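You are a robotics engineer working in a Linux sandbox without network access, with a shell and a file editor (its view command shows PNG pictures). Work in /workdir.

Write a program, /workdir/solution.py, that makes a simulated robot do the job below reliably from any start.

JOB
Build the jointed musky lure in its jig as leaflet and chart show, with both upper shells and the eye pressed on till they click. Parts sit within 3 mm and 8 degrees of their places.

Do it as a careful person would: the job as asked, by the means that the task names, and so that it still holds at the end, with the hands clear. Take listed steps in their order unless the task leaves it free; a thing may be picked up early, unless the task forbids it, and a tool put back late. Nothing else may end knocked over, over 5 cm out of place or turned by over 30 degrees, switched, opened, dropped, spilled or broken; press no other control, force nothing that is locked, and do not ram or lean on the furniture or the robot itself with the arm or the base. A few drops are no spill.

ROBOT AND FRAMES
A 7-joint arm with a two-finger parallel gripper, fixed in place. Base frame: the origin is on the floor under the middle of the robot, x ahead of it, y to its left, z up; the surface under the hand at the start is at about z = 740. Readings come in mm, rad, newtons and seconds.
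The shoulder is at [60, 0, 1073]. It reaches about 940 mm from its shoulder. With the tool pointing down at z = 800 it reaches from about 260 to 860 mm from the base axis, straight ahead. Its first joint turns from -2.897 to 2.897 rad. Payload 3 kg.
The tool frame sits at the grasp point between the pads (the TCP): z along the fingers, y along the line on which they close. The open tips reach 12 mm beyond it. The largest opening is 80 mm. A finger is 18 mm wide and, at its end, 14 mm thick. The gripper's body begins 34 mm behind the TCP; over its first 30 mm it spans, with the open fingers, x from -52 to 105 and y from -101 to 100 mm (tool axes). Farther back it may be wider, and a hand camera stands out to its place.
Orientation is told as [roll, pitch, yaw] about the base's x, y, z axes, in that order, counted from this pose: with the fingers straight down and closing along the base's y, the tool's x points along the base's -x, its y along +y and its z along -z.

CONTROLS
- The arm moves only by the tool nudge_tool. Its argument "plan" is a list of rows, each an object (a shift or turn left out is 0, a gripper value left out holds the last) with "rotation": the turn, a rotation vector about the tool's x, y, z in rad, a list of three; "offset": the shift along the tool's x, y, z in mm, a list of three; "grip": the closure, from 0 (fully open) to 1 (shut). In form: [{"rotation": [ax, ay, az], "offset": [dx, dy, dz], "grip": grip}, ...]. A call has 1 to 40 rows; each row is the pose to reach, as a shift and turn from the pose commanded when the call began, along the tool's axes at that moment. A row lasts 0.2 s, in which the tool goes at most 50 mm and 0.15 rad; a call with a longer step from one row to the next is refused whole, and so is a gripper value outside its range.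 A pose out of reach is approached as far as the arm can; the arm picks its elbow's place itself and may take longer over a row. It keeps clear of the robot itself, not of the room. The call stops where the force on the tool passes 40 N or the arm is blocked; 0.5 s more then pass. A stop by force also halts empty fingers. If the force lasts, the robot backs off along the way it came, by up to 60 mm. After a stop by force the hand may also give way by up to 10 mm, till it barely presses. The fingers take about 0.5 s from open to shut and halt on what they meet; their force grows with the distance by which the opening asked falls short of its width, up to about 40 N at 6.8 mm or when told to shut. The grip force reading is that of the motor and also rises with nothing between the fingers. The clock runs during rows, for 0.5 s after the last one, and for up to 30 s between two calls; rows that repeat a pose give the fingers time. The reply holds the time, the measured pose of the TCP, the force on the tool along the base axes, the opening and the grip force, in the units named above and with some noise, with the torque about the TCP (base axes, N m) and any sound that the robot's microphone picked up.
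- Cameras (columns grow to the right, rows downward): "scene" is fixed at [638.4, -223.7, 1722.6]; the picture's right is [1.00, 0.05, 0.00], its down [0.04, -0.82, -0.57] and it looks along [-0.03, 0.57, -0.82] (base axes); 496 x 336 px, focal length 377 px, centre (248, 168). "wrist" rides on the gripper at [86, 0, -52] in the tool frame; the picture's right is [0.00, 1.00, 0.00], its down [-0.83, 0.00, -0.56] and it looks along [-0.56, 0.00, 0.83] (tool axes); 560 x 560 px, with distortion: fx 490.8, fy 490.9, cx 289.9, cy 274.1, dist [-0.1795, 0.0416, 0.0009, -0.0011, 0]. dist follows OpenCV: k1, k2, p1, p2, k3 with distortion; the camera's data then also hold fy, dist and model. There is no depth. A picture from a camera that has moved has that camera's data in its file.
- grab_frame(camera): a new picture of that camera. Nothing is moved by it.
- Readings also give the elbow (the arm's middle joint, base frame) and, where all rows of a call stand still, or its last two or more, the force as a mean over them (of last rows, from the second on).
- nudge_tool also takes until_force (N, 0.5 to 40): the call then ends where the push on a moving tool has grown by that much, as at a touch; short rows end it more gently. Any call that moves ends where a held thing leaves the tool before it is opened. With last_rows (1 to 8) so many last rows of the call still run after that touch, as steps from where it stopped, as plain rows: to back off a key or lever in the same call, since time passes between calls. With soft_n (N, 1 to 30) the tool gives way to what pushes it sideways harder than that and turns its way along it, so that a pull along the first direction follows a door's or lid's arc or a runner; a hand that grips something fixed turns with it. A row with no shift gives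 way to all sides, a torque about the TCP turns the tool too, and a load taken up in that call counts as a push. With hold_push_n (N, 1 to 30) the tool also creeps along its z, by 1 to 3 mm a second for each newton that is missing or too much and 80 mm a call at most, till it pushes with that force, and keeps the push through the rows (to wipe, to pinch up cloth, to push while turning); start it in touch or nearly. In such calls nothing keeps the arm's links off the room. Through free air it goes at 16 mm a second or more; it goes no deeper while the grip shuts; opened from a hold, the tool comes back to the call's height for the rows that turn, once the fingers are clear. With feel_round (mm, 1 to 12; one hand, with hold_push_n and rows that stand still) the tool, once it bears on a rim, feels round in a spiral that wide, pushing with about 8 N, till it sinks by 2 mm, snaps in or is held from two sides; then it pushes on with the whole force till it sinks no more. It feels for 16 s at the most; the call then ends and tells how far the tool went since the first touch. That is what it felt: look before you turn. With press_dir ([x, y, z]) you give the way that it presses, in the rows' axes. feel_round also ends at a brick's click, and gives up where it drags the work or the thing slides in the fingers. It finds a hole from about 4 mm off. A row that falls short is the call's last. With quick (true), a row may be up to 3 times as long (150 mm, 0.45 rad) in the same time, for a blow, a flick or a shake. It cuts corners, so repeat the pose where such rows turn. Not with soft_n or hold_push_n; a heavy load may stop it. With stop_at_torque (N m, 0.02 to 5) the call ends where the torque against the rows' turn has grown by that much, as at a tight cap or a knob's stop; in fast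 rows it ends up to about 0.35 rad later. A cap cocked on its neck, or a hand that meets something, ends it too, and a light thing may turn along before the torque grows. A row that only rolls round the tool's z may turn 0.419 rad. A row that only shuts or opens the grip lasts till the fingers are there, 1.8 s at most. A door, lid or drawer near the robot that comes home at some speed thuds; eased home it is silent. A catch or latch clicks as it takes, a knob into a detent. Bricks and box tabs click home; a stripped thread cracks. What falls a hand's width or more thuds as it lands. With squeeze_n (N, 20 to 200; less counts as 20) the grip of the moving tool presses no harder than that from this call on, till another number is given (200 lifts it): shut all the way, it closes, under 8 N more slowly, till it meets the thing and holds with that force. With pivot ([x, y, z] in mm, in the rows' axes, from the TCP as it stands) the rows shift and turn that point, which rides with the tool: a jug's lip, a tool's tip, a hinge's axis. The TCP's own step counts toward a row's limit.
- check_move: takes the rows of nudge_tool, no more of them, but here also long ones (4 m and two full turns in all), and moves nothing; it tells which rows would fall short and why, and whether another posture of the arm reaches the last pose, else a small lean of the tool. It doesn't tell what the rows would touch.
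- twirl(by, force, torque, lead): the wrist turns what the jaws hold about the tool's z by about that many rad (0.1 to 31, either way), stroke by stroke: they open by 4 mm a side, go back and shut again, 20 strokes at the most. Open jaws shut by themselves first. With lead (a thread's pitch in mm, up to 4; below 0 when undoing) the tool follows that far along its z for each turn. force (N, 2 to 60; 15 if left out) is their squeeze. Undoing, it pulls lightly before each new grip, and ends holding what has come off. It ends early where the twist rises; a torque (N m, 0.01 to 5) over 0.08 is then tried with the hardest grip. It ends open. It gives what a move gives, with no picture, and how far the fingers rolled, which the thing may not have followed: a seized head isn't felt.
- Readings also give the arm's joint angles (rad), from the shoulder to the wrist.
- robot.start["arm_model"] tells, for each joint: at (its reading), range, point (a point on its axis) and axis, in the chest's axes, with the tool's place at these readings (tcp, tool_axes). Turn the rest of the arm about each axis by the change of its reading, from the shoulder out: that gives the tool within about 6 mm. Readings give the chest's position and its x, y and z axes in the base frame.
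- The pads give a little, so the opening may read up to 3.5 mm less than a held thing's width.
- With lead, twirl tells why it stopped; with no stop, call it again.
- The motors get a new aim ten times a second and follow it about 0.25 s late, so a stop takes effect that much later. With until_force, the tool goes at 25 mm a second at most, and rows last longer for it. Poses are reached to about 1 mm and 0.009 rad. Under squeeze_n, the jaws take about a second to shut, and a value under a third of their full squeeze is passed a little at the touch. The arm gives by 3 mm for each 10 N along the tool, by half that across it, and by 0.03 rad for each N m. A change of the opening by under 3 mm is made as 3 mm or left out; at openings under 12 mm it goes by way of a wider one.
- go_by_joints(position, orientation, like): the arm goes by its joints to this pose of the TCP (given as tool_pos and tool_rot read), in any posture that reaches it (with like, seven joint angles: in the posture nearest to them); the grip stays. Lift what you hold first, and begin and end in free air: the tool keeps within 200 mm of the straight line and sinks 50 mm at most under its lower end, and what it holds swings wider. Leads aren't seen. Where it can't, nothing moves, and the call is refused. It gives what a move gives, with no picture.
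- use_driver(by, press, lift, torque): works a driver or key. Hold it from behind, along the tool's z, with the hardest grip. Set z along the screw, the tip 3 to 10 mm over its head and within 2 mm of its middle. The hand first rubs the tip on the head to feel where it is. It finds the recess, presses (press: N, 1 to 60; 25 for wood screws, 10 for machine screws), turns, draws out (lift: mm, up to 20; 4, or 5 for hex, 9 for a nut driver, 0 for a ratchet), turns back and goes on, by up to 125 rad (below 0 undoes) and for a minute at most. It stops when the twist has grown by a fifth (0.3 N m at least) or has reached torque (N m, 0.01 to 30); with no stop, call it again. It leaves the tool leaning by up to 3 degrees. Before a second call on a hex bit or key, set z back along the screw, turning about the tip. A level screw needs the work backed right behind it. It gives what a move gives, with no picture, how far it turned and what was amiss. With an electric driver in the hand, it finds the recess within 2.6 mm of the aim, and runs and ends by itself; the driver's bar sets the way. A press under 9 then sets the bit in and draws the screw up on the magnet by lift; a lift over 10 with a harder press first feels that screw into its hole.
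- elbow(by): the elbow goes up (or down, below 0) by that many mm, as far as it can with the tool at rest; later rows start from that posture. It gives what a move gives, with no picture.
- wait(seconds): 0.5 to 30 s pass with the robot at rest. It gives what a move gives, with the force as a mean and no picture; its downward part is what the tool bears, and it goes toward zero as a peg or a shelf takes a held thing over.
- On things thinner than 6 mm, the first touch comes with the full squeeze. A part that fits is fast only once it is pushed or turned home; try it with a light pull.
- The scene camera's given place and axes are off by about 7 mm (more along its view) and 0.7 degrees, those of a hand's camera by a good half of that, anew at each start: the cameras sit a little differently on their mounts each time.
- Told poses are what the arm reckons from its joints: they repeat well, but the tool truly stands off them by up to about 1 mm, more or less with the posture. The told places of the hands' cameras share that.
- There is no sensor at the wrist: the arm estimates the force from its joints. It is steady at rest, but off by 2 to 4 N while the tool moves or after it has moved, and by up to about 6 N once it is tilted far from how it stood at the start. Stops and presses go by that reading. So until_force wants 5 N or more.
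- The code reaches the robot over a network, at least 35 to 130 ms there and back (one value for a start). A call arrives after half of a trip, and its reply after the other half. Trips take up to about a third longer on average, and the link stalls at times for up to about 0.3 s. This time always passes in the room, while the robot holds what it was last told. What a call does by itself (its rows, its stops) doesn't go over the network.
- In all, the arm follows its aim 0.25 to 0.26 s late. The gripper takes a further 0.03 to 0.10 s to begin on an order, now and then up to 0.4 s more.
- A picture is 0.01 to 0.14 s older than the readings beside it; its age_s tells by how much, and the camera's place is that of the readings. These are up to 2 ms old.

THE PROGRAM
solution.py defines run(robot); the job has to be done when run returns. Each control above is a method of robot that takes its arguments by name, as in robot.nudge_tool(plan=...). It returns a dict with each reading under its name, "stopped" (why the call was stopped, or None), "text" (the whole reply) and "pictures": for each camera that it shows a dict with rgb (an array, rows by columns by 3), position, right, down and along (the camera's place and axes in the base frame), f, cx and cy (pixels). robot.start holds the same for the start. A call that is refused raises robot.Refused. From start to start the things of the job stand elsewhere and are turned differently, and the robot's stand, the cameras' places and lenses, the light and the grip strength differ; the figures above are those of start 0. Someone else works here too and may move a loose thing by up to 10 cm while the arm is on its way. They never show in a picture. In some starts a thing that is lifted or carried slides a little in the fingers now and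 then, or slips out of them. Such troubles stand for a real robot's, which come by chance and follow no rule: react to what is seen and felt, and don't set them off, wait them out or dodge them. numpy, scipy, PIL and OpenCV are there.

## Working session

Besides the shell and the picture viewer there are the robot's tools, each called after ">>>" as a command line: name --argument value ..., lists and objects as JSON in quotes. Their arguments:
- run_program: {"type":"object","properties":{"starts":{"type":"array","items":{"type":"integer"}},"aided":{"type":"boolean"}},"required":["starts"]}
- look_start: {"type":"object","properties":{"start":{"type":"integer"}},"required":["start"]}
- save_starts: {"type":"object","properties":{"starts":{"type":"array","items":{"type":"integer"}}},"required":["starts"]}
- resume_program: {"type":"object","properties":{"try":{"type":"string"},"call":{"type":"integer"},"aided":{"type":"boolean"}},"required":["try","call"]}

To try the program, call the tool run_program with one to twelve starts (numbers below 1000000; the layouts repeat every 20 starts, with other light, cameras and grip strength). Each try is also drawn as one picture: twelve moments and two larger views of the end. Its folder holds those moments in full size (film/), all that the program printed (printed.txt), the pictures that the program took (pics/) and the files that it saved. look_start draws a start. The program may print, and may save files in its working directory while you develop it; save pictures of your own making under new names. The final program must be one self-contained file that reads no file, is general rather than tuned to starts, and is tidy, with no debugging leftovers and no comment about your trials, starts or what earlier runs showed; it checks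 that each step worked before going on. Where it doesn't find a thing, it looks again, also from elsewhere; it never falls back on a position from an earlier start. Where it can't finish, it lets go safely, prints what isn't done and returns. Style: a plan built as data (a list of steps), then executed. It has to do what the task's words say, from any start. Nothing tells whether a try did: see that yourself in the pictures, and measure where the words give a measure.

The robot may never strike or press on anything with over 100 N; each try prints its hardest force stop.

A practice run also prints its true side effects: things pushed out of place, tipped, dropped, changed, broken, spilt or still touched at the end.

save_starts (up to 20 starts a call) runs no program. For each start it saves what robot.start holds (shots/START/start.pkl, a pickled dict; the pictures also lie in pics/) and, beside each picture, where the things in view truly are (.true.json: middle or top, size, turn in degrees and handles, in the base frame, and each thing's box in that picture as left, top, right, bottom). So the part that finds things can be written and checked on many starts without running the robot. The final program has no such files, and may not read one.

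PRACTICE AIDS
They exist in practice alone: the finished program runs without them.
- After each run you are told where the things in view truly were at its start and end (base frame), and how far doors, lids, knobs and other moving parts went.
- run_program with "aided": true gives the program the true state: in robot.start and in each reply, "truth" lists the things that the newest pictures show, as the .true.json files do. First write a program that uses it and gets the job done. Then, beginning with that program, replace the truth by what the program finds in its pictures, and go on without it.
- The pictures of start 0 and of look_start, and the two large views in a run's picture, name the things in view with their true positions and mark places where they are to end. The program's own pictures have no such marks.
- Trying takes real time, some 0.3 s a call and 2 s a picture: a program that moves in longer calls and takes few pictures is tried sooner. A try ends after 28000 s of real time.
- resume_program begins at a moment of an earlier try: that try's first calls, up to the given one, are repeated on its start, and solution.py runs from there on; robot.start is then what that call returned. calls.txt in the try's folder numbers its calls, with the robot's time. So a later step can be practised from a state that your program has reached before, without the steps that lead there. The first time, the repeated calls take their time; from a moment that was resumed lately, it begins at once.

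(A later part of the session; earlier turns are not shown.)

```bash
cd /workdir && sed -n 1,420p src/6_job.py
```

```text
# ---------------------------------------------------------------- the job

@dataclass
class Step:
    part: str
    holder: str           # what the part goes into or onto
    seat: np.ndarray      # the part's pose on the holder
    entry: float          # how far above its seat the part first meets the holder
    click: bool = False
    covers: bool = False  # whether the part hides its holder from the camera


def pocket(pockets, index, yaw=0.0):
    return level(*pockets[index][:2], SEAM - POCKET_DEPTH, yaw)


PLAN = [
    Step('lower tail shell', 'jig', level(-93), 14, covers=True),
    Step('lower head shell', 'jig', level(58), 14, covers=True),
    Step('joint link', 'lower head shell', pocket(HEAD_POCKETS, 0) @ level(-19), POCKET_DEPTH),
    Step('rattle chamber', 'lower head shell', pocket(HEAD_POCKETS, 1), POCKET_DEPTH),
    Step('small slug', 'lower tail shell', pocket(TAIL_POCKETS, 2), POCKET_DEPTH),
    Step('large slug', 'lower head shell', pocket(HEAD_POCKETS, 2), POCKET_DEPTH),
    Step('wire hanger', 'lower tail shell', pocket(TAIL_POCKETS, 0, PI), POCKET_DEPTH),
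    Step('wire hanger', 'lower tail shell', pocket(TAIL_POCKETS, 1, -PI / 2), POCKET_DEPTH),
    Step('wire hanger', 'lower head shell', pocket(HEAD_POCKETS, 3, -PI / 2), POCKET_DEPTH),
    Step('wire hanger', 'lower head shell', pocket(HEAD_POCKETS, 4), POCKET_DEPTH),
    Step('diving lip', 'lower head shell', level(46.5, -32.8), 12),
    Step('upper tail shell', 'lower tail shell', level(z=SEAM), 8, click=True, covers=True),
    Step('upper head shell', 'lower head shell', level(z=SEAM), 8, click=True, covers=True),
    Step('glass eye', 'upper head shell', level(*EYE_SEAT), 4, click=True),
]

SEATED = {'joint link': link(POCKET_DEPTH), 'wire hanger': hanger(POCKET_DEPTH),
          'rattle chamber': cylinder(8.5, POCKET_DEPTH), 'small slug': cylinder(7.5, POCKET_DEPTH),
          'large slug': cylinder(10, POCKET_DEPTH)}

LOOK = 55.0           # how far the hand stands back from a grasp for a close look
RELEASE = 6.0         # by how much the fingers open to let go
CLEAR = 0.42          # the least quality of a fit in a close look
cheapest = itemgetter(0)


def play(part, shift, turn):
    """The shift and turn that a part can have between the fingers."""
    return ((0, shift), 0) if part == 'diving lip' else (shift, 0 if part in ROUND_PARTS else turn)


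class Unfinished(Exception):
    """The job can't go on."""


class Builder:
    def __init__(self, robot):
        self.arm = Arm(robot)
        scene = robot.start['pictures']['scene']
        eye, along = np.array(scene['position']), np.array(scene['along'])
        self.middle = bearing(eye + along * (TABLE - eye[2]) / along[2])
        self.colour = self.chart = None
        self.built = []          # the jig and what has been set in
        self.loose = []          # what lies on the table
        self.walls = NO_POINTS
        self.held = None         # the part in the hand, with its pose in the tool frame

    # ---- moving

    def obstacles(self, *without):
        return np.vstack([solid([t for t in self.built + self.loose if t not in without]), self.walls])

    def travel(self, goal, opening=None):
        """Goes to a pose, as low as what lies on the way allows, and round the boards."""
        start, end = coordinates(self.arm.tool), coordinates(goal)
        wide = max(self.arm.opening, opening or 0)
        for radius in (np.inf, 760, 700, 640, 580, 500):
            inner = [np.r_[c[0], min(c[1], radius), c[2:]] for c in (start, end)]
            way = np.vstack([np.linspace(start, inner[0], 6), np.linspace(*inner, 40), np.linspace(inner[1], end, 6)])
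            way[:, 2] = np.maximum(way[:, 2], self.cruising_heights(way, wide))
            poses = [from_coordinates(c) for c in way]
            if all(stretch(T) < STRETCH_LIMIT + 2 and clearance(T, wide, near(self.walls, T, 230)) > 0 for T in poses):
                break
        if not self.arm.route([start, *way, end], 26 if self.held else 42, opening):
            raise Trouble('the move was stopped')
        if norm(self.arm.tool[:3, 3] - goal[:3, 3]) > 12 or angle_between(self.arm.tool, goal) > 0.06:
            self.arm.take(self.arm.robot.go_by_joints(
                position=(raised(goal, 60)[:3, 3] - self.arm.bias).tolist(),
                orientation=[end[3], end[4], wrap(end[0] + end[5])], like=[end[0], 0.3, 0, 2, 0, 0.8, -end[5]]))
            self.arm.line(goal)

    def cruising_heights(self, way, opening):
        """For each point of a way, the height at which fingers and load pass over everything."""
        carried = [box(-9, 9, -opening / 2 - 14, opening / 2 + 14, 0, TIP)] + (self.held.bodies() if self.held else [])
        carried = np.vstack(carried)
        points = solid(self.built + self.loose)
        places = np.array([polar(*c[:3])[:2] for c in way])
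        reach = norm(carried[:, :2], axis=1).max() + 12
        distance = norm(places[:, None] - points[None, :, :2], axis=2)
        tops = (points[:, 2] - 0.8 * np.maximum(distance - reach, 0)).max(1, initial=TABLE + (6 if self.held else 25))
        hang = [-(carried @ from_coordinates(c)[2, :3]).min() for c in way]
        return tops + hang + 10

    def overview(self, point, height=275):
        """A picture of a place from above, with the fingers out of the way."""
        azimuth, radius = bearing(point), norm(point[:2] - SHOULDER[:2])
        pitch = 0.3
        T = tool_pose(polar(azimuth, np.clip(radius - 25 - 0.3 * height, 330, 680), TABLE + height - 65), azimuth, pitch)
        self.travel(T, 80)
        return self.arm.snap()

    def side_view(self, T):
        """A picture of the lip's face."""
        azimuth, radius = coordinates(T)[:2]
        options = [(tool_pose(polar(azimuth, radius - back, T[2, 3] + 95), yaw_of(T) + turn + half), back / 20 + abs(turn))
                   for back in (0, 30, 60, 90) for turn in (0, 0.5, -0.5) for half in (0, PI)]
        self.travel(min(options, key=lambda o: o[1] + cost_of(o[0], 80, near(self.walls, o[0])))[0], 80)
        return self.arm.snap()

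    def sweep(self, half_angle, count, radius=430):
        views = []
        azimuths = self.middle + np.linspace(-half_angle, half_angle, count)
        for azimuth in azimuths[::-1] if bearing(self.arm.tool[:3, 3]) > self.middle else azimuths:
            self.travel(tool_pose(polar(azimuth, radius, TABLE + 275), azimuth), 80)
            views.append(self.arm.snap())
        return views

    # ---- learning the table

    def survey(self):
        """Finds the jig, calibrates the camera on it, and notes parts and boards."""
        for half_angle, count, radius in ((0.9, 7, 430), (1.4, 9, 520)):
            views = self.sweep(half_angle, count, radius)
            self.colour = table_chroma(views)
            jig = find_jig(Chart(views, self.colour), views)
            if jig:
                break
        else:
            raise Trouble('the jig is not to be seen')
        self.built = [jig]
        self.calibrate(jig, facing(views, jig.pose, 3))
        self.built.append(Thing('tabs', jig.pose))
        self.chart = self.take_stock(views)
        self.walls = find_walls(self.chart, views, self.built + self.loose)

    def calibrate(self, jig, far_views):
        """Fits the camera's mounting error and the jig's pose to pictures from all four sides."""
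        rig, views = self.arm.rig, []
        for turn in (-PI / 2, 0, PI / 2, PI):
            yaw = bearing(jig.pose[:3, 3]) + turn
            aim = apply(jig.pose, [0, -10, 0]) + 30 * np.array([np.cos(yaw), np.sin(yaw), 0])
            self.travel(tool_pose(aim, yaw, 0.1) @ pose(-apply(rig.told, [0, 0, 225])), 80)
            views.append(self.arm.snap())
        self.arm.learn_mount()
        views += far_views
        spread = np.array([15, 15, 0.03, 3, 3, 3, 0.01, 0.01, 0.01])

        def to_camera(x, view):
            return inv(view.camera @ pose(x[3:6], x[6:])) @ jig.pose @ level(x[0], x[1], 0, x[2])

        def accept(x):
            rig.correction, jig.pose = rig.correction @ pose(x[3:6], x[6:]), jig.pose @ level(x[0], x[1], 0, x[2])

        marks = rectangle(-80, 80, *JIG_BOARD[2:], 0)
        seen = [v.project(apply(track([v], jig.shape, jig.pose, 24, 0.05)[0], marks)) for v in views]
        accept(least_squares(lambda x: np.r_[np.ravel([v.pixels(apply(to_camera(x, v), marks)) - s
                                                       for v, s in zip(views, seen)]) / 3, x / spread],
                             np.zeros(9), x_scale=spread, loss='soft_l1').x)
        x, jig.quality, _ = fit([(v, v.cover(), jig.shape, to_camera) for v in views], spread, (12, 8, 5, 3, 2, 1.5))
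        accept(x)
        dbg('calibrated', jig.quality, jig.pose[:2, 3], np.degrees(yaw_of(jig.pose)), rig.correction[:3, 3], np.degrees(Rotation.from_matrix(rig.correction[:3, :3]).as_rotvec()), rig.told[:3, 3], self.arm.bias)  #dbg

    def take_stock(self, views):
        """Replaces what is known of the table, as far as the views show it."""
        chart = Chart(views, self.colour)
        found = find_big(chart, views, self.built)
        kept = [t for t in self.loose if chart.shows(t) < 0.95 and t.name not in [f.name for f in found]]
        found += find_small(chart, views, self.built + found + [t for t in kept if 'shell' in t.name or 'block' in t.name])
        self.loose = found + [t for t in kept if all(gap(t, f) > 1 for f in found)]
        dbg('stock', [(t.name, t.pose[:2, 3].round(), round(t.quality, 2)) for t in found])  #dbg
        return chart

    def candidates(self, part):
        found = sorted((t for t in self.loose if t.part == part), key=lambda t: -t.quality)
        return found[:4 if part == 'wire hanger' else 1]

    def search(self, part, point=None):
        """Looks for a part: where it was last, then over the whole table, from more and more places."""
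        known = len(self.candidates(part))
        if point is not None:
            self.take_stock([self.overview(point)])
        for half_angle, count, radius in ((0.9, 7, 430), (1.1, 9, 600), (1.4, 8, 340)):
            if len(self.candidates(part)) > known:
                return
            self.take_stock(self.sweep(half_angle, count, radius))
        if not self.candidates(part):
            raise Unfinished(f'the {part} is not to be seen')

    # ---- taking a part

    def holder(self, name):
        return next(t for t in self.built if t.name == name)

    def place_of(self, step):
        if step.part == 'joint link':
            return joining(self.holder('lower tail shell').pose @ pocket(TAIL_POCKETS, 3),
                           self.holder('lower head shell').pose @ pocket(HEAD_POCKETS, 0))
        return self.holder(step.holder).pose @ step.seat

    def placing(self, step, tool, width):
        """The cost and the part's turn for setting it in with the tool standing so on it."""
        place = self.place_of(step)
        points = NO_POINTS if step.click else near(solid(self.built), place, 70)
        turns = ALL_ROUND if step.part in ROUND_PARTS else [0, PI] if step.part == 'joint link' else [0]
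        return min((cost_of(place @ level(yaw=turn) @ tool, width + RELEASE, points), turn) for turn in turns)

    def options(self, thing, grasps, *ignored):
        points = near(self.obstacles(thing, *ignored), thing.pose, 260)
        costed = [(g.cost + cost_of(thing.pose @ g.tool, g.opening, points), thing, g) for g in grasps(thing.part)]
        return [option for option in costed if option[0] < np.inf]

    def choose(self, step, things):
        """The best thing to take and the grasp on it: to set it in, to fetch it, or to clear the way to it."""
        options = [o for t in things if t.part == step.part for o in self.options(t, direct_grasps)]
        options = sorted(options, key=cheapest)[:1 if step.part in ROUND_PARTS else None]
        options = [(cost + self.placing(step, g.tool, g.width)[0], t, g) for cost, t, g in options]
        options = [o for o in options if o[0] < np.inf] or [o for t in things for o in self.options(t, fetching_grasps)]
        for other in sorted(self.loose, key=lambda t: apart(t.pose, things[0].pose))[1:4]:
            if not options and other.name in HOLDS and any(self.options(things[0], g, other) for g in (direct_grasps, fetching_grasps)):
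                options = self.options(other, fetching_grasps)
        if not options:
            raise Trouble(f'there is no room to take the {step.part}')
        best = min(options, key=cheapest)  #dbg
        dbg('choose', best[1].name, best[1].pose[:2, 3], 'cost', best[0], 'direct', best[2].direct, 'open', best[2].opening, np.degrees(coordinates(best[1].pose @ best[2].tool)[3:]))  #dbg
        return min(options, key=cheapest)[1:]

    def hiding(self, thing):
        """The bodies that may stand in front of a thing, or right behind it."""
        return [b for t in self.built[2:] + self.loose if t is not thing and apart(t.pose, thing.pose) < 150 for b in t.bodies()]

    def approach(self, step):
        """Ends above a part that two looks in a row have shown at the same place."""
        thing = None
        self.arm.lift_elbow()
        for _ in range(8):
            if not self.candidates(step.part):
                self.search(step.part)
            last, (thing, grasp) = thing, self.choose(step, [thing] if thing else self.candidates(step.part))
            if thing.part == 'diving lip' and not last:
                views = [self.side_view(thing.pose)]
                flipped = thing.pose @ inv(LIP_IN_BLOCK) @ level(yaw=PI) @ LIP_IN_BLOCK
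                seen = best_fit(views, [(thing.name, thing.pose), (thing.name, flipped)], 5, 0.1)
            else:
                self.travel(thing.pose @ grasp.tool @ pose((0, 0, -LOOK)), max(grasp.opening, 36))
                turn = 0 if thing.part in ROUND_PARTS else 0.06 if 'shell' in thing.part else 0.2
                seen = best_fit([self.arm.snap()], [(thing.name, thing.pose)], 6, turn, self.hiding(thing))
            dbg('look', thing.name, seen.quality, 'moved', (seen.pose - thing.pose)[:2, 3], np.degrees(wrap(yaw_of(seen.pose) - yaw_of(thing.pose))), dbg_truth(thing.part, seen.pose))  #dbg
            if seen.quality < CLEAR:
                self.loose.remove(thing)
                self.search(thing.part, thing.pose[:3, 3])
                thing = None
                continue
            steady = apart(seen.pose, thing.pose) < 3.5 and angle_between(seen.pose, thing.pose) < 0.2
            thing.pose = seen.pose
            if steady and (last or thing.part != 'diving lip'):
                return thing, grasp
        raise Trouble(f'the {step.part} does not lie still')

    def grip(self, thing, grasp):
        """Takes the part, sees how it sits in the fingers, and lifts it."""
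        arm, goal = self.arm, thing.pose @ grasp.tool
        arm.line(goal @ pose((0, 0, -32)), opening=grasp.opening)
        arm.line(goal @ pose((0, 0, -20)), goal, step=5, until_force=10)
        if norm((arm.tool - goal)[:3, 3]) > 3:
            raise Trouble('the fingers met something')
        arm.open(0)
        guess = arm.tool @ inv(grasp.tool)
        askew = 0 if grasp.direct or 'shell' not in thing.part else abs(guess[:3, 0] @ arm.tool[:3, 1])
        seen = best_fit([arm.snap()], [(thing.part, level(*guess[:2, 3], thing.pose[2, 3], yaw_of(guess)))],
                        *play(thing.part, 3 + 25 * askew, 0.06 + 1.2 * askew))
        dbg('shut', arm.opening, grasp.width, seen.quality, (inv(arm.tool) @ (seen.pose - guess))[:3, 3], np.degrees(wrap(yaw_of(seen.pose) - yaw_of(guess))), dbg_truth(thing.part, seen.pose))  #dbg
        if not max(1.5, grasp.width * (1 - askew) - 3.7) < arm.opening < grasp.width + 1.5 or seen.quality < FAINT:
            arm.open(grasp.opening)
            raise Trouble(f'the {thing.part} is not in the fingers')
        if thing.name == 'block with lip':
            self.loose.append(Thing('block', thing.pose @ inv(LIP_IN_BLOCK)))
        self.loose.remove(thing)
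        self.held, self.width = Thing(thing.part, inv(arm.tool) @ seen.pose, seen.quality), arm.opening + PADS_GIVE
        if not arm.line(raised(arm.tool, 20), step=7):
            raise Trouble('the lift was stopped')

    def free_spot(self, shunned):
        """A pose on the bare table for the held part, with room to take it again, far from the shunned things."""
        points, own = self.obstacles(), solid([Thing(self.held.name, np.eye(4))])[::4]
        tree, now = cKDTree(points[:, :2]), self.arm.tool @ self.held.pose
        bare = cv2.distanceTransform(cv2.medianBlur(self.chart.table.astype(np.uint8), 15), cv2.DIST_L2, 3) * self.chart.cell

        def cost(spot):
            flat = apply(spot, own)
            room = min(tree.query(flat[:, :2])[0].min(), lookup(bare, self.chart.cells(flat)).min() + 5)
            if room < 12 or any(apart(spot, t.pose) < 220 for t in shunned):
                return np.inf
            return (cost_of(spot @ inv(self.held.pose), self.width + RELEASE, near(points, spot))
                    + max(0, 40 - room) / 5 + apart(spot, now) / 80 + angle_between(spot, now) / 3)

        return min((level(*polar(self.middle + turn, radius, TABLE), yaw_of(now) + yaw) for radius in range(420, 730, 30)
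                    for turn in np.linspace(-0.8, 0.8, 25) for yaw in ALL_ROUND[::4]), key=cost)

    def set_down(self, shunned=()):
        spot = self.free_spot(shunned)
        goal = spot @ inv(self.held.pose)
        self.travel(raised(goal, 20))
        self.arm.line(raised(goal, -3), step=3, until_force=7)
        self.loose.append(Thing(self.held.name, spot))
        self.release()

    def release(self):
        self.held = None
        self.arm.open(self.width + RELEASE)
        self.arm.line(self.arm.tool @ pose((0, 0, -LOOK)), step=12)

    # ---- setting a part in

    def set_in(self, step):
        """Brings the held part to its place, lowers it till it sits, and lets go."""
        arm, held = self.arm, self.held
        turn = level(yaw=self.placing(step, inv(held.pose), self.width)[1])
        self.travel(raised(self.place_of(step) @ turn @ inv(held.pose), step.entry + 20))
        self.aim(step, arm.snap())
        goal = self.place_of(step) @ turn @ inv(held.pose)
        above = raised(goal, step.entry + 4)
        arm.line(above, step=5, until_force=9)
        aimed = level(*(above - arm.tool)[:2, 3]) @ goal

        def proud():
            dbg('proud', (arm.tool - goal)[2, 3])  #dbg
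            return (arm.tool - goal)[2, 3] > (3.2 if step.click else 4.5)

        arm.line(raised(aimed, step.entry + 3), raised(aimed, -8), step=2, until_force=15 if step.click else 9)
        if proud():
            arm.follow([arm.tool] * 2, hold_push_n=10, feel_round=2.5 if step.click else 4, press_dir=(-arm.tool[2, :3]).tolist())
            arm.relax()
            if proud():
                raise Trouble(f'the {step.part} does not go in')
            if step.part == 'diving lip':
                slot = self.place_of(step)[:3, 1]
                arm.line(pose(slot * (slot @ (goal - arm.tool)[:3, 3])) @ arm.tool, step=1, until_force=9)
        if step.click:
            self.push()
        self.built.append(Thing(step.part, self.place_of(step) @ turn))
        self.release()

    def aim(self, step, view):
        """Renews the poses of the held part and of its holder from a picture of both."""
        held = self.held
        guess = view.tool @ held.pose
        T, quality = track([view], held.shape, guess, *play(step.part, 3, 0.08))
        dbg('in hand', quality, held.quality, (inv(view.tool) @ (T - guess))[:3, 3], np.degrees(wrap(yaw_of(T) - yaw_of(guess))), dbg_truth(step.part, T))  #dbg
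        if quality < 0.6 * held.quality or apart(T, guess) > (2 if step.entry > POCKET_DEPTH or step.covers else 1) or angle_between(T, guess) > 0.07:
            raise Trouble(f'the {step.part} has slid in the fingers')
        held.pose = inv(view.tool) @ T
        if not step.covers:
            for name in {step.holder, 'lower tail shell' if step.part == 'joint link' else step.holder}:
                self.refit(self.holder(name), view, [apply(T, b) for b in held.shape.bodies])

    def refit(self, shell, view, hidden=()):
        above = [b for t in self.built[2:] if t is not shell and t.pose[2, 3] >= shell.pose[2, 3] - 1
                 for b in (SEATED[t.name].at(t.pose).bodies if t.name in SEATED else t.bodies())]
        T, quality = track([view], shell.shape, shell.pose, 2, 0.015, above + list(hidden))
        dbg('refit', shell.name, quality, (T - shell.pose)[:2, 3], np.degrees(wrap(yaw_of(T) - yaw_of(shell.pose))), dbg_truth(shell.name, T))  #dbg
        if quality > CLEAR:
            shell.pose = T

    def measure(self, step, thing, view):
        """How far a part lies from its place, and how well its outline fits there."""
        if not step.covers:
            self.refit(self.holder(step.holder), view)
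        place = self.place_of(step)
        shape, turn = SEATED.get(step.part, thing.shape), 0.03 if step.covers else 0.15
        T, quality = track([view], shape, level(*place[:3, 3], yaw_of(thing.pose)), 4, 0 if step.part in ROUND_PARTS else turn)
        dbg('check', step.part, quality, (inv(place) @ T)[:2, 3], np.degrees(wrap(yaw_of(T) - yaw_of(thing.pose))), dbg_truth(step.part, T))  #dbg
        if quality > FAINT:
            thing.pose = T
        return apart(T, place), quality

    def check(self, step):
        """Sees that the last part sits in its place; one that stands askew in its pocket is pressed straight."""
        thing, look = self.built[-1], self.arm.tool
        off, quality = self.measure(step, thing, self.side_view(thing.pose) if step.part == 'diving lip' else self.arm.snap())
        if step.part in SEATED and (off > 1.9 or quality < 0.46):
            for x in (-19, 19) if step.part == 'joint link' else (0,):
                self.touch(apply(self.place_of(step), [x, 0, 16]))
            self.arm.line(look, opening=40)
            off, quality = self.measure(step, thing, self.arm.snap())
        if quality < CLEAR or off > 2.5:
            off, quality = self.measure(step, thing, self.overview(thing.pose[:3, 3], 220))
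        if quality < FAINT or off > 2.5:
            self.built.pop()
            if quality > CLEAR:
                self.loose.append(thing)
            raise Trouble(f'the {step.part} does not sit in its place')

    def touch(self, point, press=False):
        """Puts the shut fingers on a point from above, and presses if asked."""
        top = tool_pose(point + [0, 0, TIP], yaw_of(self.arm.tool) + PI)
        self.arm.line(raised(top, 25), opening=0)
        self.arm.line(raised(top, 8), raised(top, -4), step=3, until_force=9)
        if press:
            self.push()
        self.arm.line(raised(top, 25))

    def push(self):
        """Presses down, harder each time, till there is a click."""
        for force, pace in ((22, 1.5), (36, 1.5)):
            if self.arm.clicks == self.clicks:
                self.arm.line(raised(self.arm.tool, -force * GIVE[2] - 5), step=pace, until_force=force)
                self.arm.relax()

    def press_home(self, step):
        """Presses on a part that has not clicked in the fingers."""
        thing = self.built[-1]
        for x in (0, 25, -25) if step.covers else (0, 0):
            if self.arm.clicks == self.clicks:
```

```bash
cd /workdir && sed -n 421,900p src/6_job.py; cat dev/dbg.py
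```

```text
                self.touch(apply(thing.pose, [x, 0, thing.shape.bodies[0][:, 2].max()]), press=True)
        if self.arm.clicks == self.clicks:
            raise Unfinished(f'the {step.part} does not click')

    # ---- the steps

    def carry_out(self, step):
        for _ in range(8):
            try:
                self.clicks = self.arm.clicks
                thing, grasp = self.approach(step)
                self.grip(thing, grasp)
                if not grasp.direct:
                    self.set_down(self.candidates(step.part)[:1] if thing.part != step.part else ())
                    continue
                self.set_in(step)
                self.check(step)
                if step.click:
                    self.press_home(step)
                return
            except Trouble as trouble:
                print(f'Trying again: {trouble}.')
                dbg('TROUBLE', trouble)  #dbg
                self.recover()
        raise Unfinished(f'the {step.part} could not be set in')

    def recover(self):
        """Frees the hand, and looks at what lies where the trouble was."""
        arm = self.arm
        point = arm.tool[:3, 3]
        if self.held and arm.opening < 0.4 * self.width:
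            self.held = None
        arm.line(raised(arm.tool, 25), step=8)
        if self.held:
            self.set_down()
        else:
            self.take_stock([self.overview(point)])

    def withdraw(self):
        if self.held:
            self.set_down()
        self.overview(self.built[0].pose[:3, 3] if self.built else self.arm.tool[:3, 3])


def run(robot):
    builder, todo = Builder(robot), list(PLAN)
    try:
        builder.survey()
        while todo:
            dbg('=====', todo[0].part)  #dbg
            builder.carry_out(todo[0])
            todo.pop(0)
    except (Trouble, Unfinished, robot.Refused) as reason:
        print(f"Stopped: {reason}. Not done: {', '.join(step.part for step in todo)}.")
    try:
        builder.withdraw()
    except (Trouble, robot.Refused) as reason:
        print(f'The hand could not be withdrawn: {reason}.')
    if not todo:
        print('The lure is built.')


# ---- development only
import pickle, time
np.set_printoptions(suppress=True, precision=2, linewidth=250)
LOG = [None]; REC = []; CLOCK = [0, 0]
def dbg(*a):
    a = [round(x, 2) if isinstance(x, (float, np.floating)) else x for x in a]
    print(f'[{len(REC)} {CLOCK[0]:.0f}s]', *a, file=LOG[0], flush=True)
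STD = ('clock','tool_pos','tool_rot','ft_force','moment','gripper_width','grip_force','joint angles','elbow','chest position','chest axes','stops so far','mean force')
def dbg_move(arm, goal):
    L = arm.reply; CLOCK[0] = L['clock']
    extra = [l[:150] for l in L['text'].split('\n') if l.split(':')[0] not in STD and not l.startswith(('joints allow', 'truth'))]
    dbg('    mv', arm.tool[:3, 3].round(1), 'err', (arm.tool - goal)[:3, 3].round(1), 'F', L['ft_force'], 'w', L['gripper_width'], 'q', L['joint angles'][2], L['joint angles'][6], *extra)
TRUTH = [None]
def dbg_truth(name, T):
    name = {'small slug': 'small ballast slug', 'large slug': 'large ballast slug'}.get(name, name)
    c = [t for t in TRUTH[0] or [] if t['name'] == name]
    if not c: return ''
    p = apply(T, [12.3 if name == 'wire hanger' else 0, 0, 0])
    t = min(c, key=lambda t: norm(p[:2] - t['centre'][:2]))
    return f"| true {(p - t['centre'])[:2].round(1)} dz {p[2] - t['foot_top_z'][0]:.1f} dyaw {np.degrees(wrap(yaw_of(T) - np.radians(t['yaw']))):.0f} tilt {t['tilt']}"
class Recorder:
    def __init__(s, r): s.r = r; s.start = r.start; s.Refused = r.Refused; s.f = open('rec.pkl', 'wb'); s.save('start', {}, r.start)
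    def save(s, n, k, L):
        L = dict(L); TRUTH[0] = L.get('truth') or (None if L.get('pictures') else TRUTH[0])
        if 'pictures' in L: L['pictures'] = {c: {a: b for a, b in p.items() if a != 'rgb'} for c, p in L['pictures'].items()}
        pickle.dump((n, k, L), s.f); s.f.flush()
    def __getattr__(s, n):
        def call(**k):
            L = getattr(s.r, n)(**k); REC.append(1); s.save(n, k, L); return L
        return call
_run = globals().get('run')
def run(robot):
    LOG[0] = open('log.txt', 'w')
    globals().get('dev_run', _run)(Recorder(robot))
_survey = Builder.survey
def _saving_survey(b):
    _survey(b); pickle.dump((b.arm.rig.told, b.arm.rig.correction, b.arm.bias, b.colour, b.built[0].pose), open('rig.pkl', 'wb'))
Builder.survey = _saving_survey
```

View /workdir/start0/pics/000_scene.png

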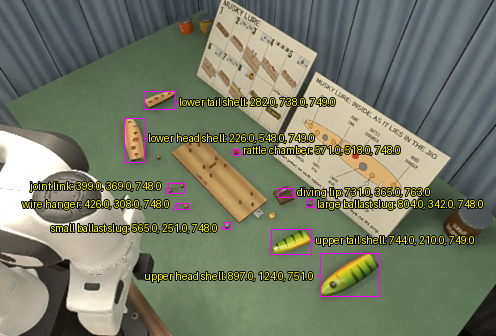

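```bash
cd /workdir && ls dev runs runs/013_start3 && cat dev/off.py && cat dev/lg.sh dev/mv.sh dev/rel.py dev/hist.py dev/events.py
```

```text
dev:
a.png
b.png
base0.py
base1.py
c.png
cal1.py
cal15.pkl
cal2.py
dbg.py
events.py
exp1.py
exp2.py
fitlib.py
geo.py
hist.py
lg.sh
m0.png
m12.png
m18.png
m6.png
mk.py
mont.py
mv.sh
off.py
rel.py
s0.png
shape1.py
shape2.py
shape3.py
sol.py
stat.py
t.py
t1.py
t10.py
t11.py
t12.py
t13.py
t14.py
t15.py
t16.py
t17.py
t18.py
t19.py
t2.py
t20.py
t21.py
t22.py
t23.py
t24.py
t3.py
t4.py
t5.py
t6.py
t7.py
t8.py
t9.py

runs:
002_start0
003_start15
004_start15
005_start15
006_start0
006_start1
006_start2
006_start3
006_start4
006_start5
006_start6
006_start7
006_start8
006_start9
007_start15
008_start15
009_start15
010_start12
010_start16
010_start17
010_start3
011_start0
011_start16
011_start17
011_start3
012_start0
012_start1
012_start16
012_start2
013_start10
013_start11
013_start12
013_start13
013_start14
013_start3
013_start4
013_start5
013_start6
013_start7
013_start8
013_start9

runs/013_start3:
calls.txt
film
film.png
log.txt
pics
printed.txt
rec.pkl
rig.pkl
solution.py
"""offline helpers"""
import sys,pickle,json,glob,os,time; sys.path.insert(0,'/workdir/dev')
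os.system('cd /workdir; cat src/[0-9]*.py > dev/sol.py')
from sol import *
from mk import sheet, ld
np.set_printoptions(suppress=True,precision=2,linewidth=200)
def told(p):
    A=np.array([p['right'],p['down'],p['along']],float).T
    u,_,vt=np.linalg.svd(A); T=np.eye(4); T[:3,:3]=u@vt; T[:3,3]=p['position']; return T
M0=np.eye(4); M0[:3,:3]=np.array([[0,1,0],[-.827,0,-.5622],[-.5622,0,.827]]).T; M0[:3,3]=[86.6,0,-52.3]
x15=pickle.load(open('/workdir/dev/cal15.pkl','rb')); C15=pose(x15[6:9],x15[9:12])
def mkview(p,corr=np.eye(4),w=None):
    r=Rig(); r.told=M0; r.correction=corr
    return View(p,r,p.get('w',80) if w is None else w)
def draw(v,items,s=2,pad=25,mask=None,crop=True,gap=3):
    im=cv2.resize(np.clip(v.image*1.25,0,255).astype(np.uint8),None,fx=s,fy=s,interpolation=cv2.INTER_CUBIC); al=[]
    mask=v.cover() if mask is None else mask
    for sh,T in items:
        P,_=v.outline(sh,inv(v.camera)@T,mask,gap); px=v.project(apply(T,P)); al.append(px)
        for p in ((px+.5)*s-.5).round().astype(int): cv2.circle(im,tuple(map(int,p)),0 if s<3 else 1,(0,255,255),-1)
    al=np.vstack(al) if al else []
    if crop and len(al):
        lo=(np.clip(al.min(0)-pad,0,559)*s).astype(int); hi=(np.clip(al.max(0)+pad,0,559)*s).astype(int); im=im[lo[1]:hi[1],lo[0]:hi[0]]
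    return im[::-1,::-1].copy()
NAME={'small ballast slug':'small slug','large ballast slug':'large slug','slotted block':'block'}
def tpose(t):
    n=NAME.get(t['name'],t['name']); T=level(*t['centre'][:2],t['foot_top_z'][0],np.radians(t['yaw']))
    if n=='wire hanger': T=T@level(-12.3)
    return n,T

def load_rec(run):
    """list of (name, kwargs, reply) with rgb put back"""
    out=[]; f=open(f'{run}/rec.pkl','rb')
    while True:
        try: out.append(pickle.load(f))
        except (EOFError,pickle.UnpicklingError): break
    pics=sorted(glob.glob(f'{run}/pics/*_wrist.png')); k=0
    for n,kw,L in out:
        if 'wrist' in (L.get('pictures') or {}):
            if k<len(pics): L['pictures']['wrist']['path']=pics[k]
            k+=1
    return out
def rgb(p):
    if 'rgb' not in p: p['rgb']=cv2.imread(p['path'])[...,::-1].copy()
    return p
class Replay:
    """plays back a recorded run, as long as the calls are the same"""
    class Refused(Exception): pass
    def __init__(s,run):
        s.rec=load_rec(run); s.i=0; s.start=s.rec[0][2]; rgb(s.start['pictures']['wrist'])
    def __getattr__(s,n):
        def call(**k):
            s.i+=1; m,_,L=s.rec[s.i]; assert m==n,(s.i,m,n)
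            if 'wrist' in (L.get('pictures') or {}) and n=='grab_frame': rgb(L['pictures']['wrist'])
            return L
        return call
import sol as _sol
_sol.dbg=lambda *a: None; _sol.dbg_move=lambda *a: None; _sol.dbg_truth=lambda *a: ""
class Run:
    """views of a recorded run, with its calibration"""
    def __init__(s,name):
        s.dir=f'/workdir/runs/{name}'; s.rec=load_rec(s.dir); f=f'{s.dir}/rig.pkl'
        if not os.path.exists(f):
            b=Builder(Replay(s.dir)); b.survey(); pickle.dump((b.arm.rig.told,b.arm.rig.correction,b.arm.bias,b.colour,b.built[0].pose),open(f,'wb'))
        s.rig=Rig(); s.rig.told,s.rig.correction,s.bias,s.colour,s.jig=pickle.load(open(f,'rb'))
    def view(s,i):
        w=[L['gripper_width'] for n,k,L in s.rec[:i+1] if 'gripper_width' in L][-1]
        return View(rgb(s.rec[i][2]['pictures']['wrist']),s.rig,w)
    def truth(s,i,name):
        return [tpose(t)[1] for t in s.rec[i][2]['truth'] if tpose(t)[0]==name]
def show(ims,cols):
    if os.path.exists('/workdir/dev/a.png'): os.remove('/workdir/dev/a.png')
    sheet(ims,'/workdir/dev/a.png',cols)
#!/bin/sh
# dev/lg.sh run [from [to]] : log without moves
grep -v '  mv \|  snap \| stock ' runs/$1/log.txt | sed 's/  */ /g; s/\[ /[/g; s/ \]/]/g' | awk -F'[][ ]' -v a=${2:-0} -v b=${3:-99999} '$2>=a && $2<=b' | cut -c1-170
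#!/bin/sh
grep -v ' stock ' runs/$1/log.txt | sed 's/  */ /g; s/\[ /[/g; s/ \]/]/g' | awk -F'[][ ]' -v a=${2:-0} -v b=${3:-99999} '$2>=a && $2<=b' | cut -c1-230
"""truth of built parts relative to their seats, from the newest truth of each in an aided run: python3 dev/rel.py RUN [call]"""
import sys; sys.path.insert(0,'/workdir/dev')
from off import *
def rel(truth):
    T={}
    for t in truth: T.setdefault(tpose(t)[0],[]).append(t)
    out=[]
    for st in PLAN[2:]:
        h='lower head shell' if 'head' in st.holder else st.holder
        if st.holder not in T or st.part not in T: continue
        H=tpose(T[st.holder][0])[1]; P=H@st.seat
        c=apply(P,[12.3 if st.part=='wire hanger' else 0,0,0])
        t=min(T[st.part],key=lambda t:norm(c[:2]-t['centre'][:2]))
        d=(np.array(t['centre'][:2])-c[:2])@P[:2,:2]
        if norm(d)>15: continue
        dy=0 if st.part in ROUND_PARTS else (t['yaw']-np.degrees(yaw_of(P))+90)%180-90
        out.append(f"{st.part.split()[-1][:4]}({d[0]:.0f},{d[1]:.0f},z{t['centre'][2]:.0f}"+(f",y{dy:.0f}" if abs(dy)>=1 else '')+(f",T{t['tilt']}" if t['tilt'] else '')+')')
    return ' '.join(out)
if __name__=='__main__':
    rec=load_rec('/workdir/runs/'+sys.argv[1])
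    idx=[int(a) for a in sys.argv[2:]] or [max(i for i,r in enumerate(rec) if r[2].get('truth'))]
    for i in idx: print(i,rel(rec[i][2]['truth']))
"""history of a thing's true pose: python3 dev/hist.py RUN name [from to]"""
import sys; sys.path.insert(0,'/workdir/dev')
from off import *
rec=load_rec('/workdir/runs/'+sys.argv[1]); last=None
a,b=(int(sys.argv[3]),int(sys.argv[4])) if len(sys.argv)>3 else (0,9999)
for i,(n,k,L) in enumerate(rec):
    if not a<=i<=b: continue
    c=[(t['centre'],t['yaw'],t['tilt']) for t in L.get('truth') or [] if sys.argv[2] in t['name']]
    if c and c!=last: print(i,n,c); last=c
"""slides and slips in aided runs"""
import sys,re; sys.path.insert(0,'/workdir/dev')
from off import *
tot=0;T_=0
for run in sorted(sum((glob.glob('/workdir/runs/'+a+'*') for a in sys.argv[1:]),[])):
    rec=load_rec(run); txt=open(run+'/log.txt').read(); n=0; out=[]
    for m in re.finditer(r'\[(\d+) \d+s\] shut',txt):
        i=int(m.group(1)); ref=None
        for j in range(i,min(i+14,len(rec))):
            nm,k,L=rec[j]
            if nm!='nudge_tool': continue
            if k['plan'][0].get('grip',1)<1: break
            r,p,y=L['tool_rot']; M=tool_pose(L['tool_pos'],y,p,r); ts=L.get('truth') or []
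            if ref is None:
                ts=[t for t in ts if t['name'] not in('slotted block','leaflet','lure chart')]
                if not ts: break
                t=min(ts,key=lambda t:norm(np.array(t['centre'])-M[:3,3])); name=t['name']; t0=rec[j-2][2]['clock']
                if norm(np.array(t['centre'])-M[:3,3])>45: break
                ref=(apply(inv(M),t['centre']),t['yaw']-np.degrees(y),t['tilt']); n+=1; continue
            ts=[t for t in ts if t['name']==name]
            if not ts: continue
            t=min(ts,key=lambda t:norm(np.array(t['centre'])-M[:3,3]))
            if 'until_force' in k and 'left' not in str(L['stopped']): break
            now=(apply(inv(M),t['centre']),t['yaw']-np.degrees(y),t['tilt']); d=now[0]-ref[0]; dy=(now[1]-ref[1]+180)%360-180
            if 'left' in str(L['stopped']):
                out.append(f"   {j} SLIP {name} after {L['clock']-t0:.0f}s -> {t['centre']} tilt {t['tilt']} foot {t['foot_top_z']} tool {np.round(L['tool_pos'])}"); break
            if norm(d)>1.9 or abs(dy)>2.5 or abs(now[2]-ref[2])>2:
                out.append(f"   {j} slide {name} after {L['clock']-t0:.0f}s d {d.round(1)} yaw {dy:.0f} tilt {ref[2]}->{now[2]}"); ref=now
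    print(run.split('/')[-1],'carries',n); 
    if out: print('\n'.join(out))
```

```bash
cd /workdir && dev/lg.sh 013_start13 205 260 | head -50; python3 dev/hist.py 013_start13 hanger 205 260 | cut -c1-250 | head; python3 dev/events.py 011 012 013
```

```text
[205 371s] proud -0.0
[208 374s] refit lower tail shell 0.74 [-0.09 -0.02] 0.21 | true [-1.1 0.4] dz 0.0 dyaw 0 tilt 0
[208 374s] check wire hanger 0.56 [-0.78 0.28] -0.62 | true [-1.4 0.4] dz 0.0 dyaw -1 tilt 0
[208 374s] ===== wire hanger
[208 374s] choose wire hanger [295.37 789.4] cost 6.61 direct True open 27.89 [-0. -10. -16.43]
[210 378s] look wire hanger 0.68 moved [0.88 1.41] 2.37 | true [-0.8 0.7] dz -0.0 dyaw 1 tilt 0
[214 383s] shut 10.1 11.89 0.59 [0.57 0.1 -0.] 1.28 | true [-1. 0.7] dz -0.0 dyaw 3 tilt 0
[216 389s] TROUBLE the move was stopped
[219 394s] choose wire hanger [537.76 520.83] cost 2.06 direct True open 27.89 [0. 10. -53.21]
[221 398s] look wire hanger 0.38 moved [0.81 0.36] -4.76 | true [-2.6 0.2] dz 7.0 dyaw -5 tilt 16
[223 401s] choose wire hanger [538.27 521.11] cost 2.04 direct True open 27.88 [0. 10. 62.93]
[225 405s] look wire hanger 0.4 moved [-0.01 0.17] 5.08 | true [-1.4 -0.6] dz 7.0 dyaw 4 tilt 16
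[227 409s] choose wire hanger [538.17 521.02] cost 2.06 direct True open 27.89 [0. 10. -55.05]
[229 413s] look wire hanger 0.37 moved [0.45 0.05] -2.71 | true [-2.5 0.1] dz 7.0 dyaw -4 tilt 16
[231 416s] choose wire hanger [538.11 521.06] cost 2.06 direct True open 27.89 [0. 10. -55.08]
[233 420s] look wire hanger 0.37 moved [0.42 -0.07] -2.85 | true [-2.6 -0.] dz 7.0 dyaw -5 tilt 16
[235 424s] choose wire hanger [538.2 521.28] cost 2.05 direct True open 27.88 [0. 10. 63.05]
[237 428s] look wire hanger 0.43 moved [0.13 -0.32] 3.17 | true [-1.7 -0.8] dz 7.0 dyaw 2 tilt 16
[241 433s] shut 10.4 11.88 0.51 [-0.9 0.18 0.35] 2.83 | true [-0.3 -0.5] dz 5.0 dyaw 5 tilt 11
[244 438s] in hand 0.49 0.51 [-1.13 -0.24 -0.2] 3.23 | true [-0.8 -0.5] dz 5.2 dyaw 7 tilt 13
[244 438s] TROUBLE the wire hanger has slid in the fingers
[249 449s] choose wire hanger [521.59 216.87] cost 0.23 direct True open 27.88 [0. 0. 73.48]
[251 451s] look wire hanger 0.5 moved [-1.53 1.21] 4.23 | true [-0.9 -0.3] dz 7.0 dyaw 6 tilt 16
[255 455s] shut 10.4 11.88 0.6 [-1.4 0.1 -0.63] 0.87 | true [-0.4 1.4] dz -0.0 dyaw 1 tilt 4
[258 460s] in hand 0.59 0.6 [0.04 -0.13 0.] 0.1 | true [-1.1 0.7] dz 0.1 dyaw 1 tilt 4
[258 460s] refit lower head shell 0.84 [-0.01 -0.07] 0.01 | true [-1.1 0.4] dz -0.0 dyaw 0 tilt 0
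[260 464s] proud -0.23
205 nudge_tool [([477.0, 454.0, 770.0], -135.0, 0), ([462.0, 491.0, 769.0], 136.0, 0)]
206 nudge_tool [([477.0, 454.0, 769.0], -135.0, 0), ([462.0, 491.0, 769.0], 136.0, 0)]
210 grab_frame [([420.0, 744.0, 748.0], -96.0, 0), ([304.0, 780.0, 748.0], -57.0, 0)]
214 grab_frame [([304.0, 780.0, 748.0], -57.0, 0)]
215 nudge_tool [([304.0, 780.0, 768.0], -57.0, 0)]
216 nudge_tool [([534.0, 511.0, 746.0], -121.0, 16)]
219 grab_frame [([477.0, 454.0, 769.0], -135.0, 0), ([462.0, 491.0, 769.0], 136.0, 0), ([534.0, 511.0, 746.0], -121.0, 16)]
223 grab_frame [([477.0, 454.0, 769.0], -135.0, 0), ([462.0, 491.0, 769.0], 136.0, 0), ([420.0, 744.0, 748.0], -96.0, 0), ([534.0, 511.0, 746.0], -121.0, 16)]
225 grab_frame [([477.0, 454.0, 769.0], -135.0, 0), ([462.0, 491.0, 769.0], 136.0, 0), ([534.0, 511.0, 746.0], -121.0, 16)]
227 grab_frame [([477.0, 454.0, 769.0], -135.0, 0), ([462.0, 491.0, 769.0], 136.0, 0), ([420.0, 744.0, 748.0], -96.0, 0), ([534.0, 511.0, 746.0], -121.0, 16)]
011_start0 carries 1
011_start16 carries 1
011_start17 carries 10
011_start3 carries 21
   327 slide joint link after 6s d [0.4 0.5 0.8] yaw -5 tilt 0->0
   374 SLIP small ballast slug after 4s -> [586.0, 263.0, 748.0] tilt 0 foot [740.0, 756.0] tool [574. 305. 799.]
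   474 SLIP wire hanger after 4s -> [489.0, 540.0, 751.0] tilt 11 foot [740.0, 763.0] tool [515. 524. 801.]
   510 slide wire hanger after 6s d [-0.6 -0.7  1.9] yaw 4 tilt 3->1
   626 SLIP upper head shell after 5s -> [680.0, 120.0, 751.0] tilt 0 foot [740.0, 762.0] tool [650. 105. 778.]
   663 slide upper head shell after 5s d [-2.2  0.3  0.6] yaw 1 tilt 0->0
012_start0 carries 18
   45 slide lower head shell after 8s d [-4.2 -0.9 -0.1] yaw 1 tilt 0->0
   201 slide upper tail shell after 6s d [-5.8 -0.3  1.1] yaw -1 tilt 0->1
   235 SLIP upper head shell after 4s -> [863.0, 99.0, 751.0] tilt 0 foot [740.0, 762.0] tool [806.  38. 776.]
   246 slide upper head shell after 6s d [1.  0.4 4.3] yaw -0 tilt 0->1
012_start1 carries 15
012_start16 carries 15
012_start2 carries 16
   161 slide wire hanger after 8s d [-1.5 -1.2 -0.3] yaw -0 tilt 0->1
   175 SLIP wire hanger after 3s -> [468.0, 387.0, 751.0] tilt 11 foot [739.0, 762.0] tool [485. 390. 804.]
   265 slide upper tail shell after 6s d [ 2.1 -0.8 -0.6] yaw 0 tilt 0->0
013_start10 carries 19
   128 slide wire hanger after 7s d [ 1.  -0.   0.8] yaw 5 tilt 1->0
013_start11 carries 2
   44 slide lower head shell after 10s d [-2.8 -0.9 -0.4] yaw -0 tilt 0->0
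   47 SLIP lower head shell after 15s -> [611.0, 248.0, 757.0] tilt 32 foot [730.0, 783.0] tool [615. 230. 794.]
013_start12 carries 16
   97 slide small ballast slug after 6s d [-1.3  0.4  1.4] yaw -3 tilt 0->0
   153 slide wire hanger after 10s d [ 1.1 -1.7 -0. ] yaw 0 tilt 0->0
013_start13 carries 13
   30 SLIP lower tail shell after 4s -> [376.0, 650.0, 749.0] tilt 0 foot [740.0, 758.0] tool [388. 638. 781.]
   174 slide wire hanger after 11s d [-0.4 -0.2  3.2] yaw -2 tilt 1->4
   216 SLIP wire hanger after 6s -> [534.0, 511.0, 746.0] tilt 16 foot [733.0, 758.0] tool [556. 486. 804.]
013_start14 carries 0
013_start3 carries 17
   35 slide lower tail shell after 7s d [ 2.1  0.2 -0.4] yaw -0 tilt 0->1
013_start4 carries 9
   48 slide lower head shell after 6s d [ 4.2  0.2 -0.1] yaw -0 tilt 0->1
   120 SLIP large ballast slug after 3s -> [578.0, 570.0, 748.0] tilt 0 foot [740.0, 756.0] tool [577. 533. 789.]
   131 slide large ballast slug after 5s d [0.3 0.8 1.5] yaw -4 tilt 0->0
   145 SLIP large ballast slug after 4s -> [504.0, 369.0, 762.0] tilt 90 foot [749.0, 776.0] tool [549. 388. 811.]
013_start5 carries 14
   58 slide joint link after 8s d [-0.3 -2.3  0.3] yaw -0 tilt 0->0
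   114 slide wire hanger after 6s d [-1.9 -0.3  1.9] yaw -0 tilt 0->2
   128 slide wire hanger after 8s d [-2.1 -1.2  1.3] yaw -0 tilt 0->1
   200 slide diving lip after 5s d [1.2 0.3 4.3] yaw -0 tilt 1->3
013_start6 carries 0
013_start7 carries 12
013_start8 carries 16
013_start9 carries 0
```

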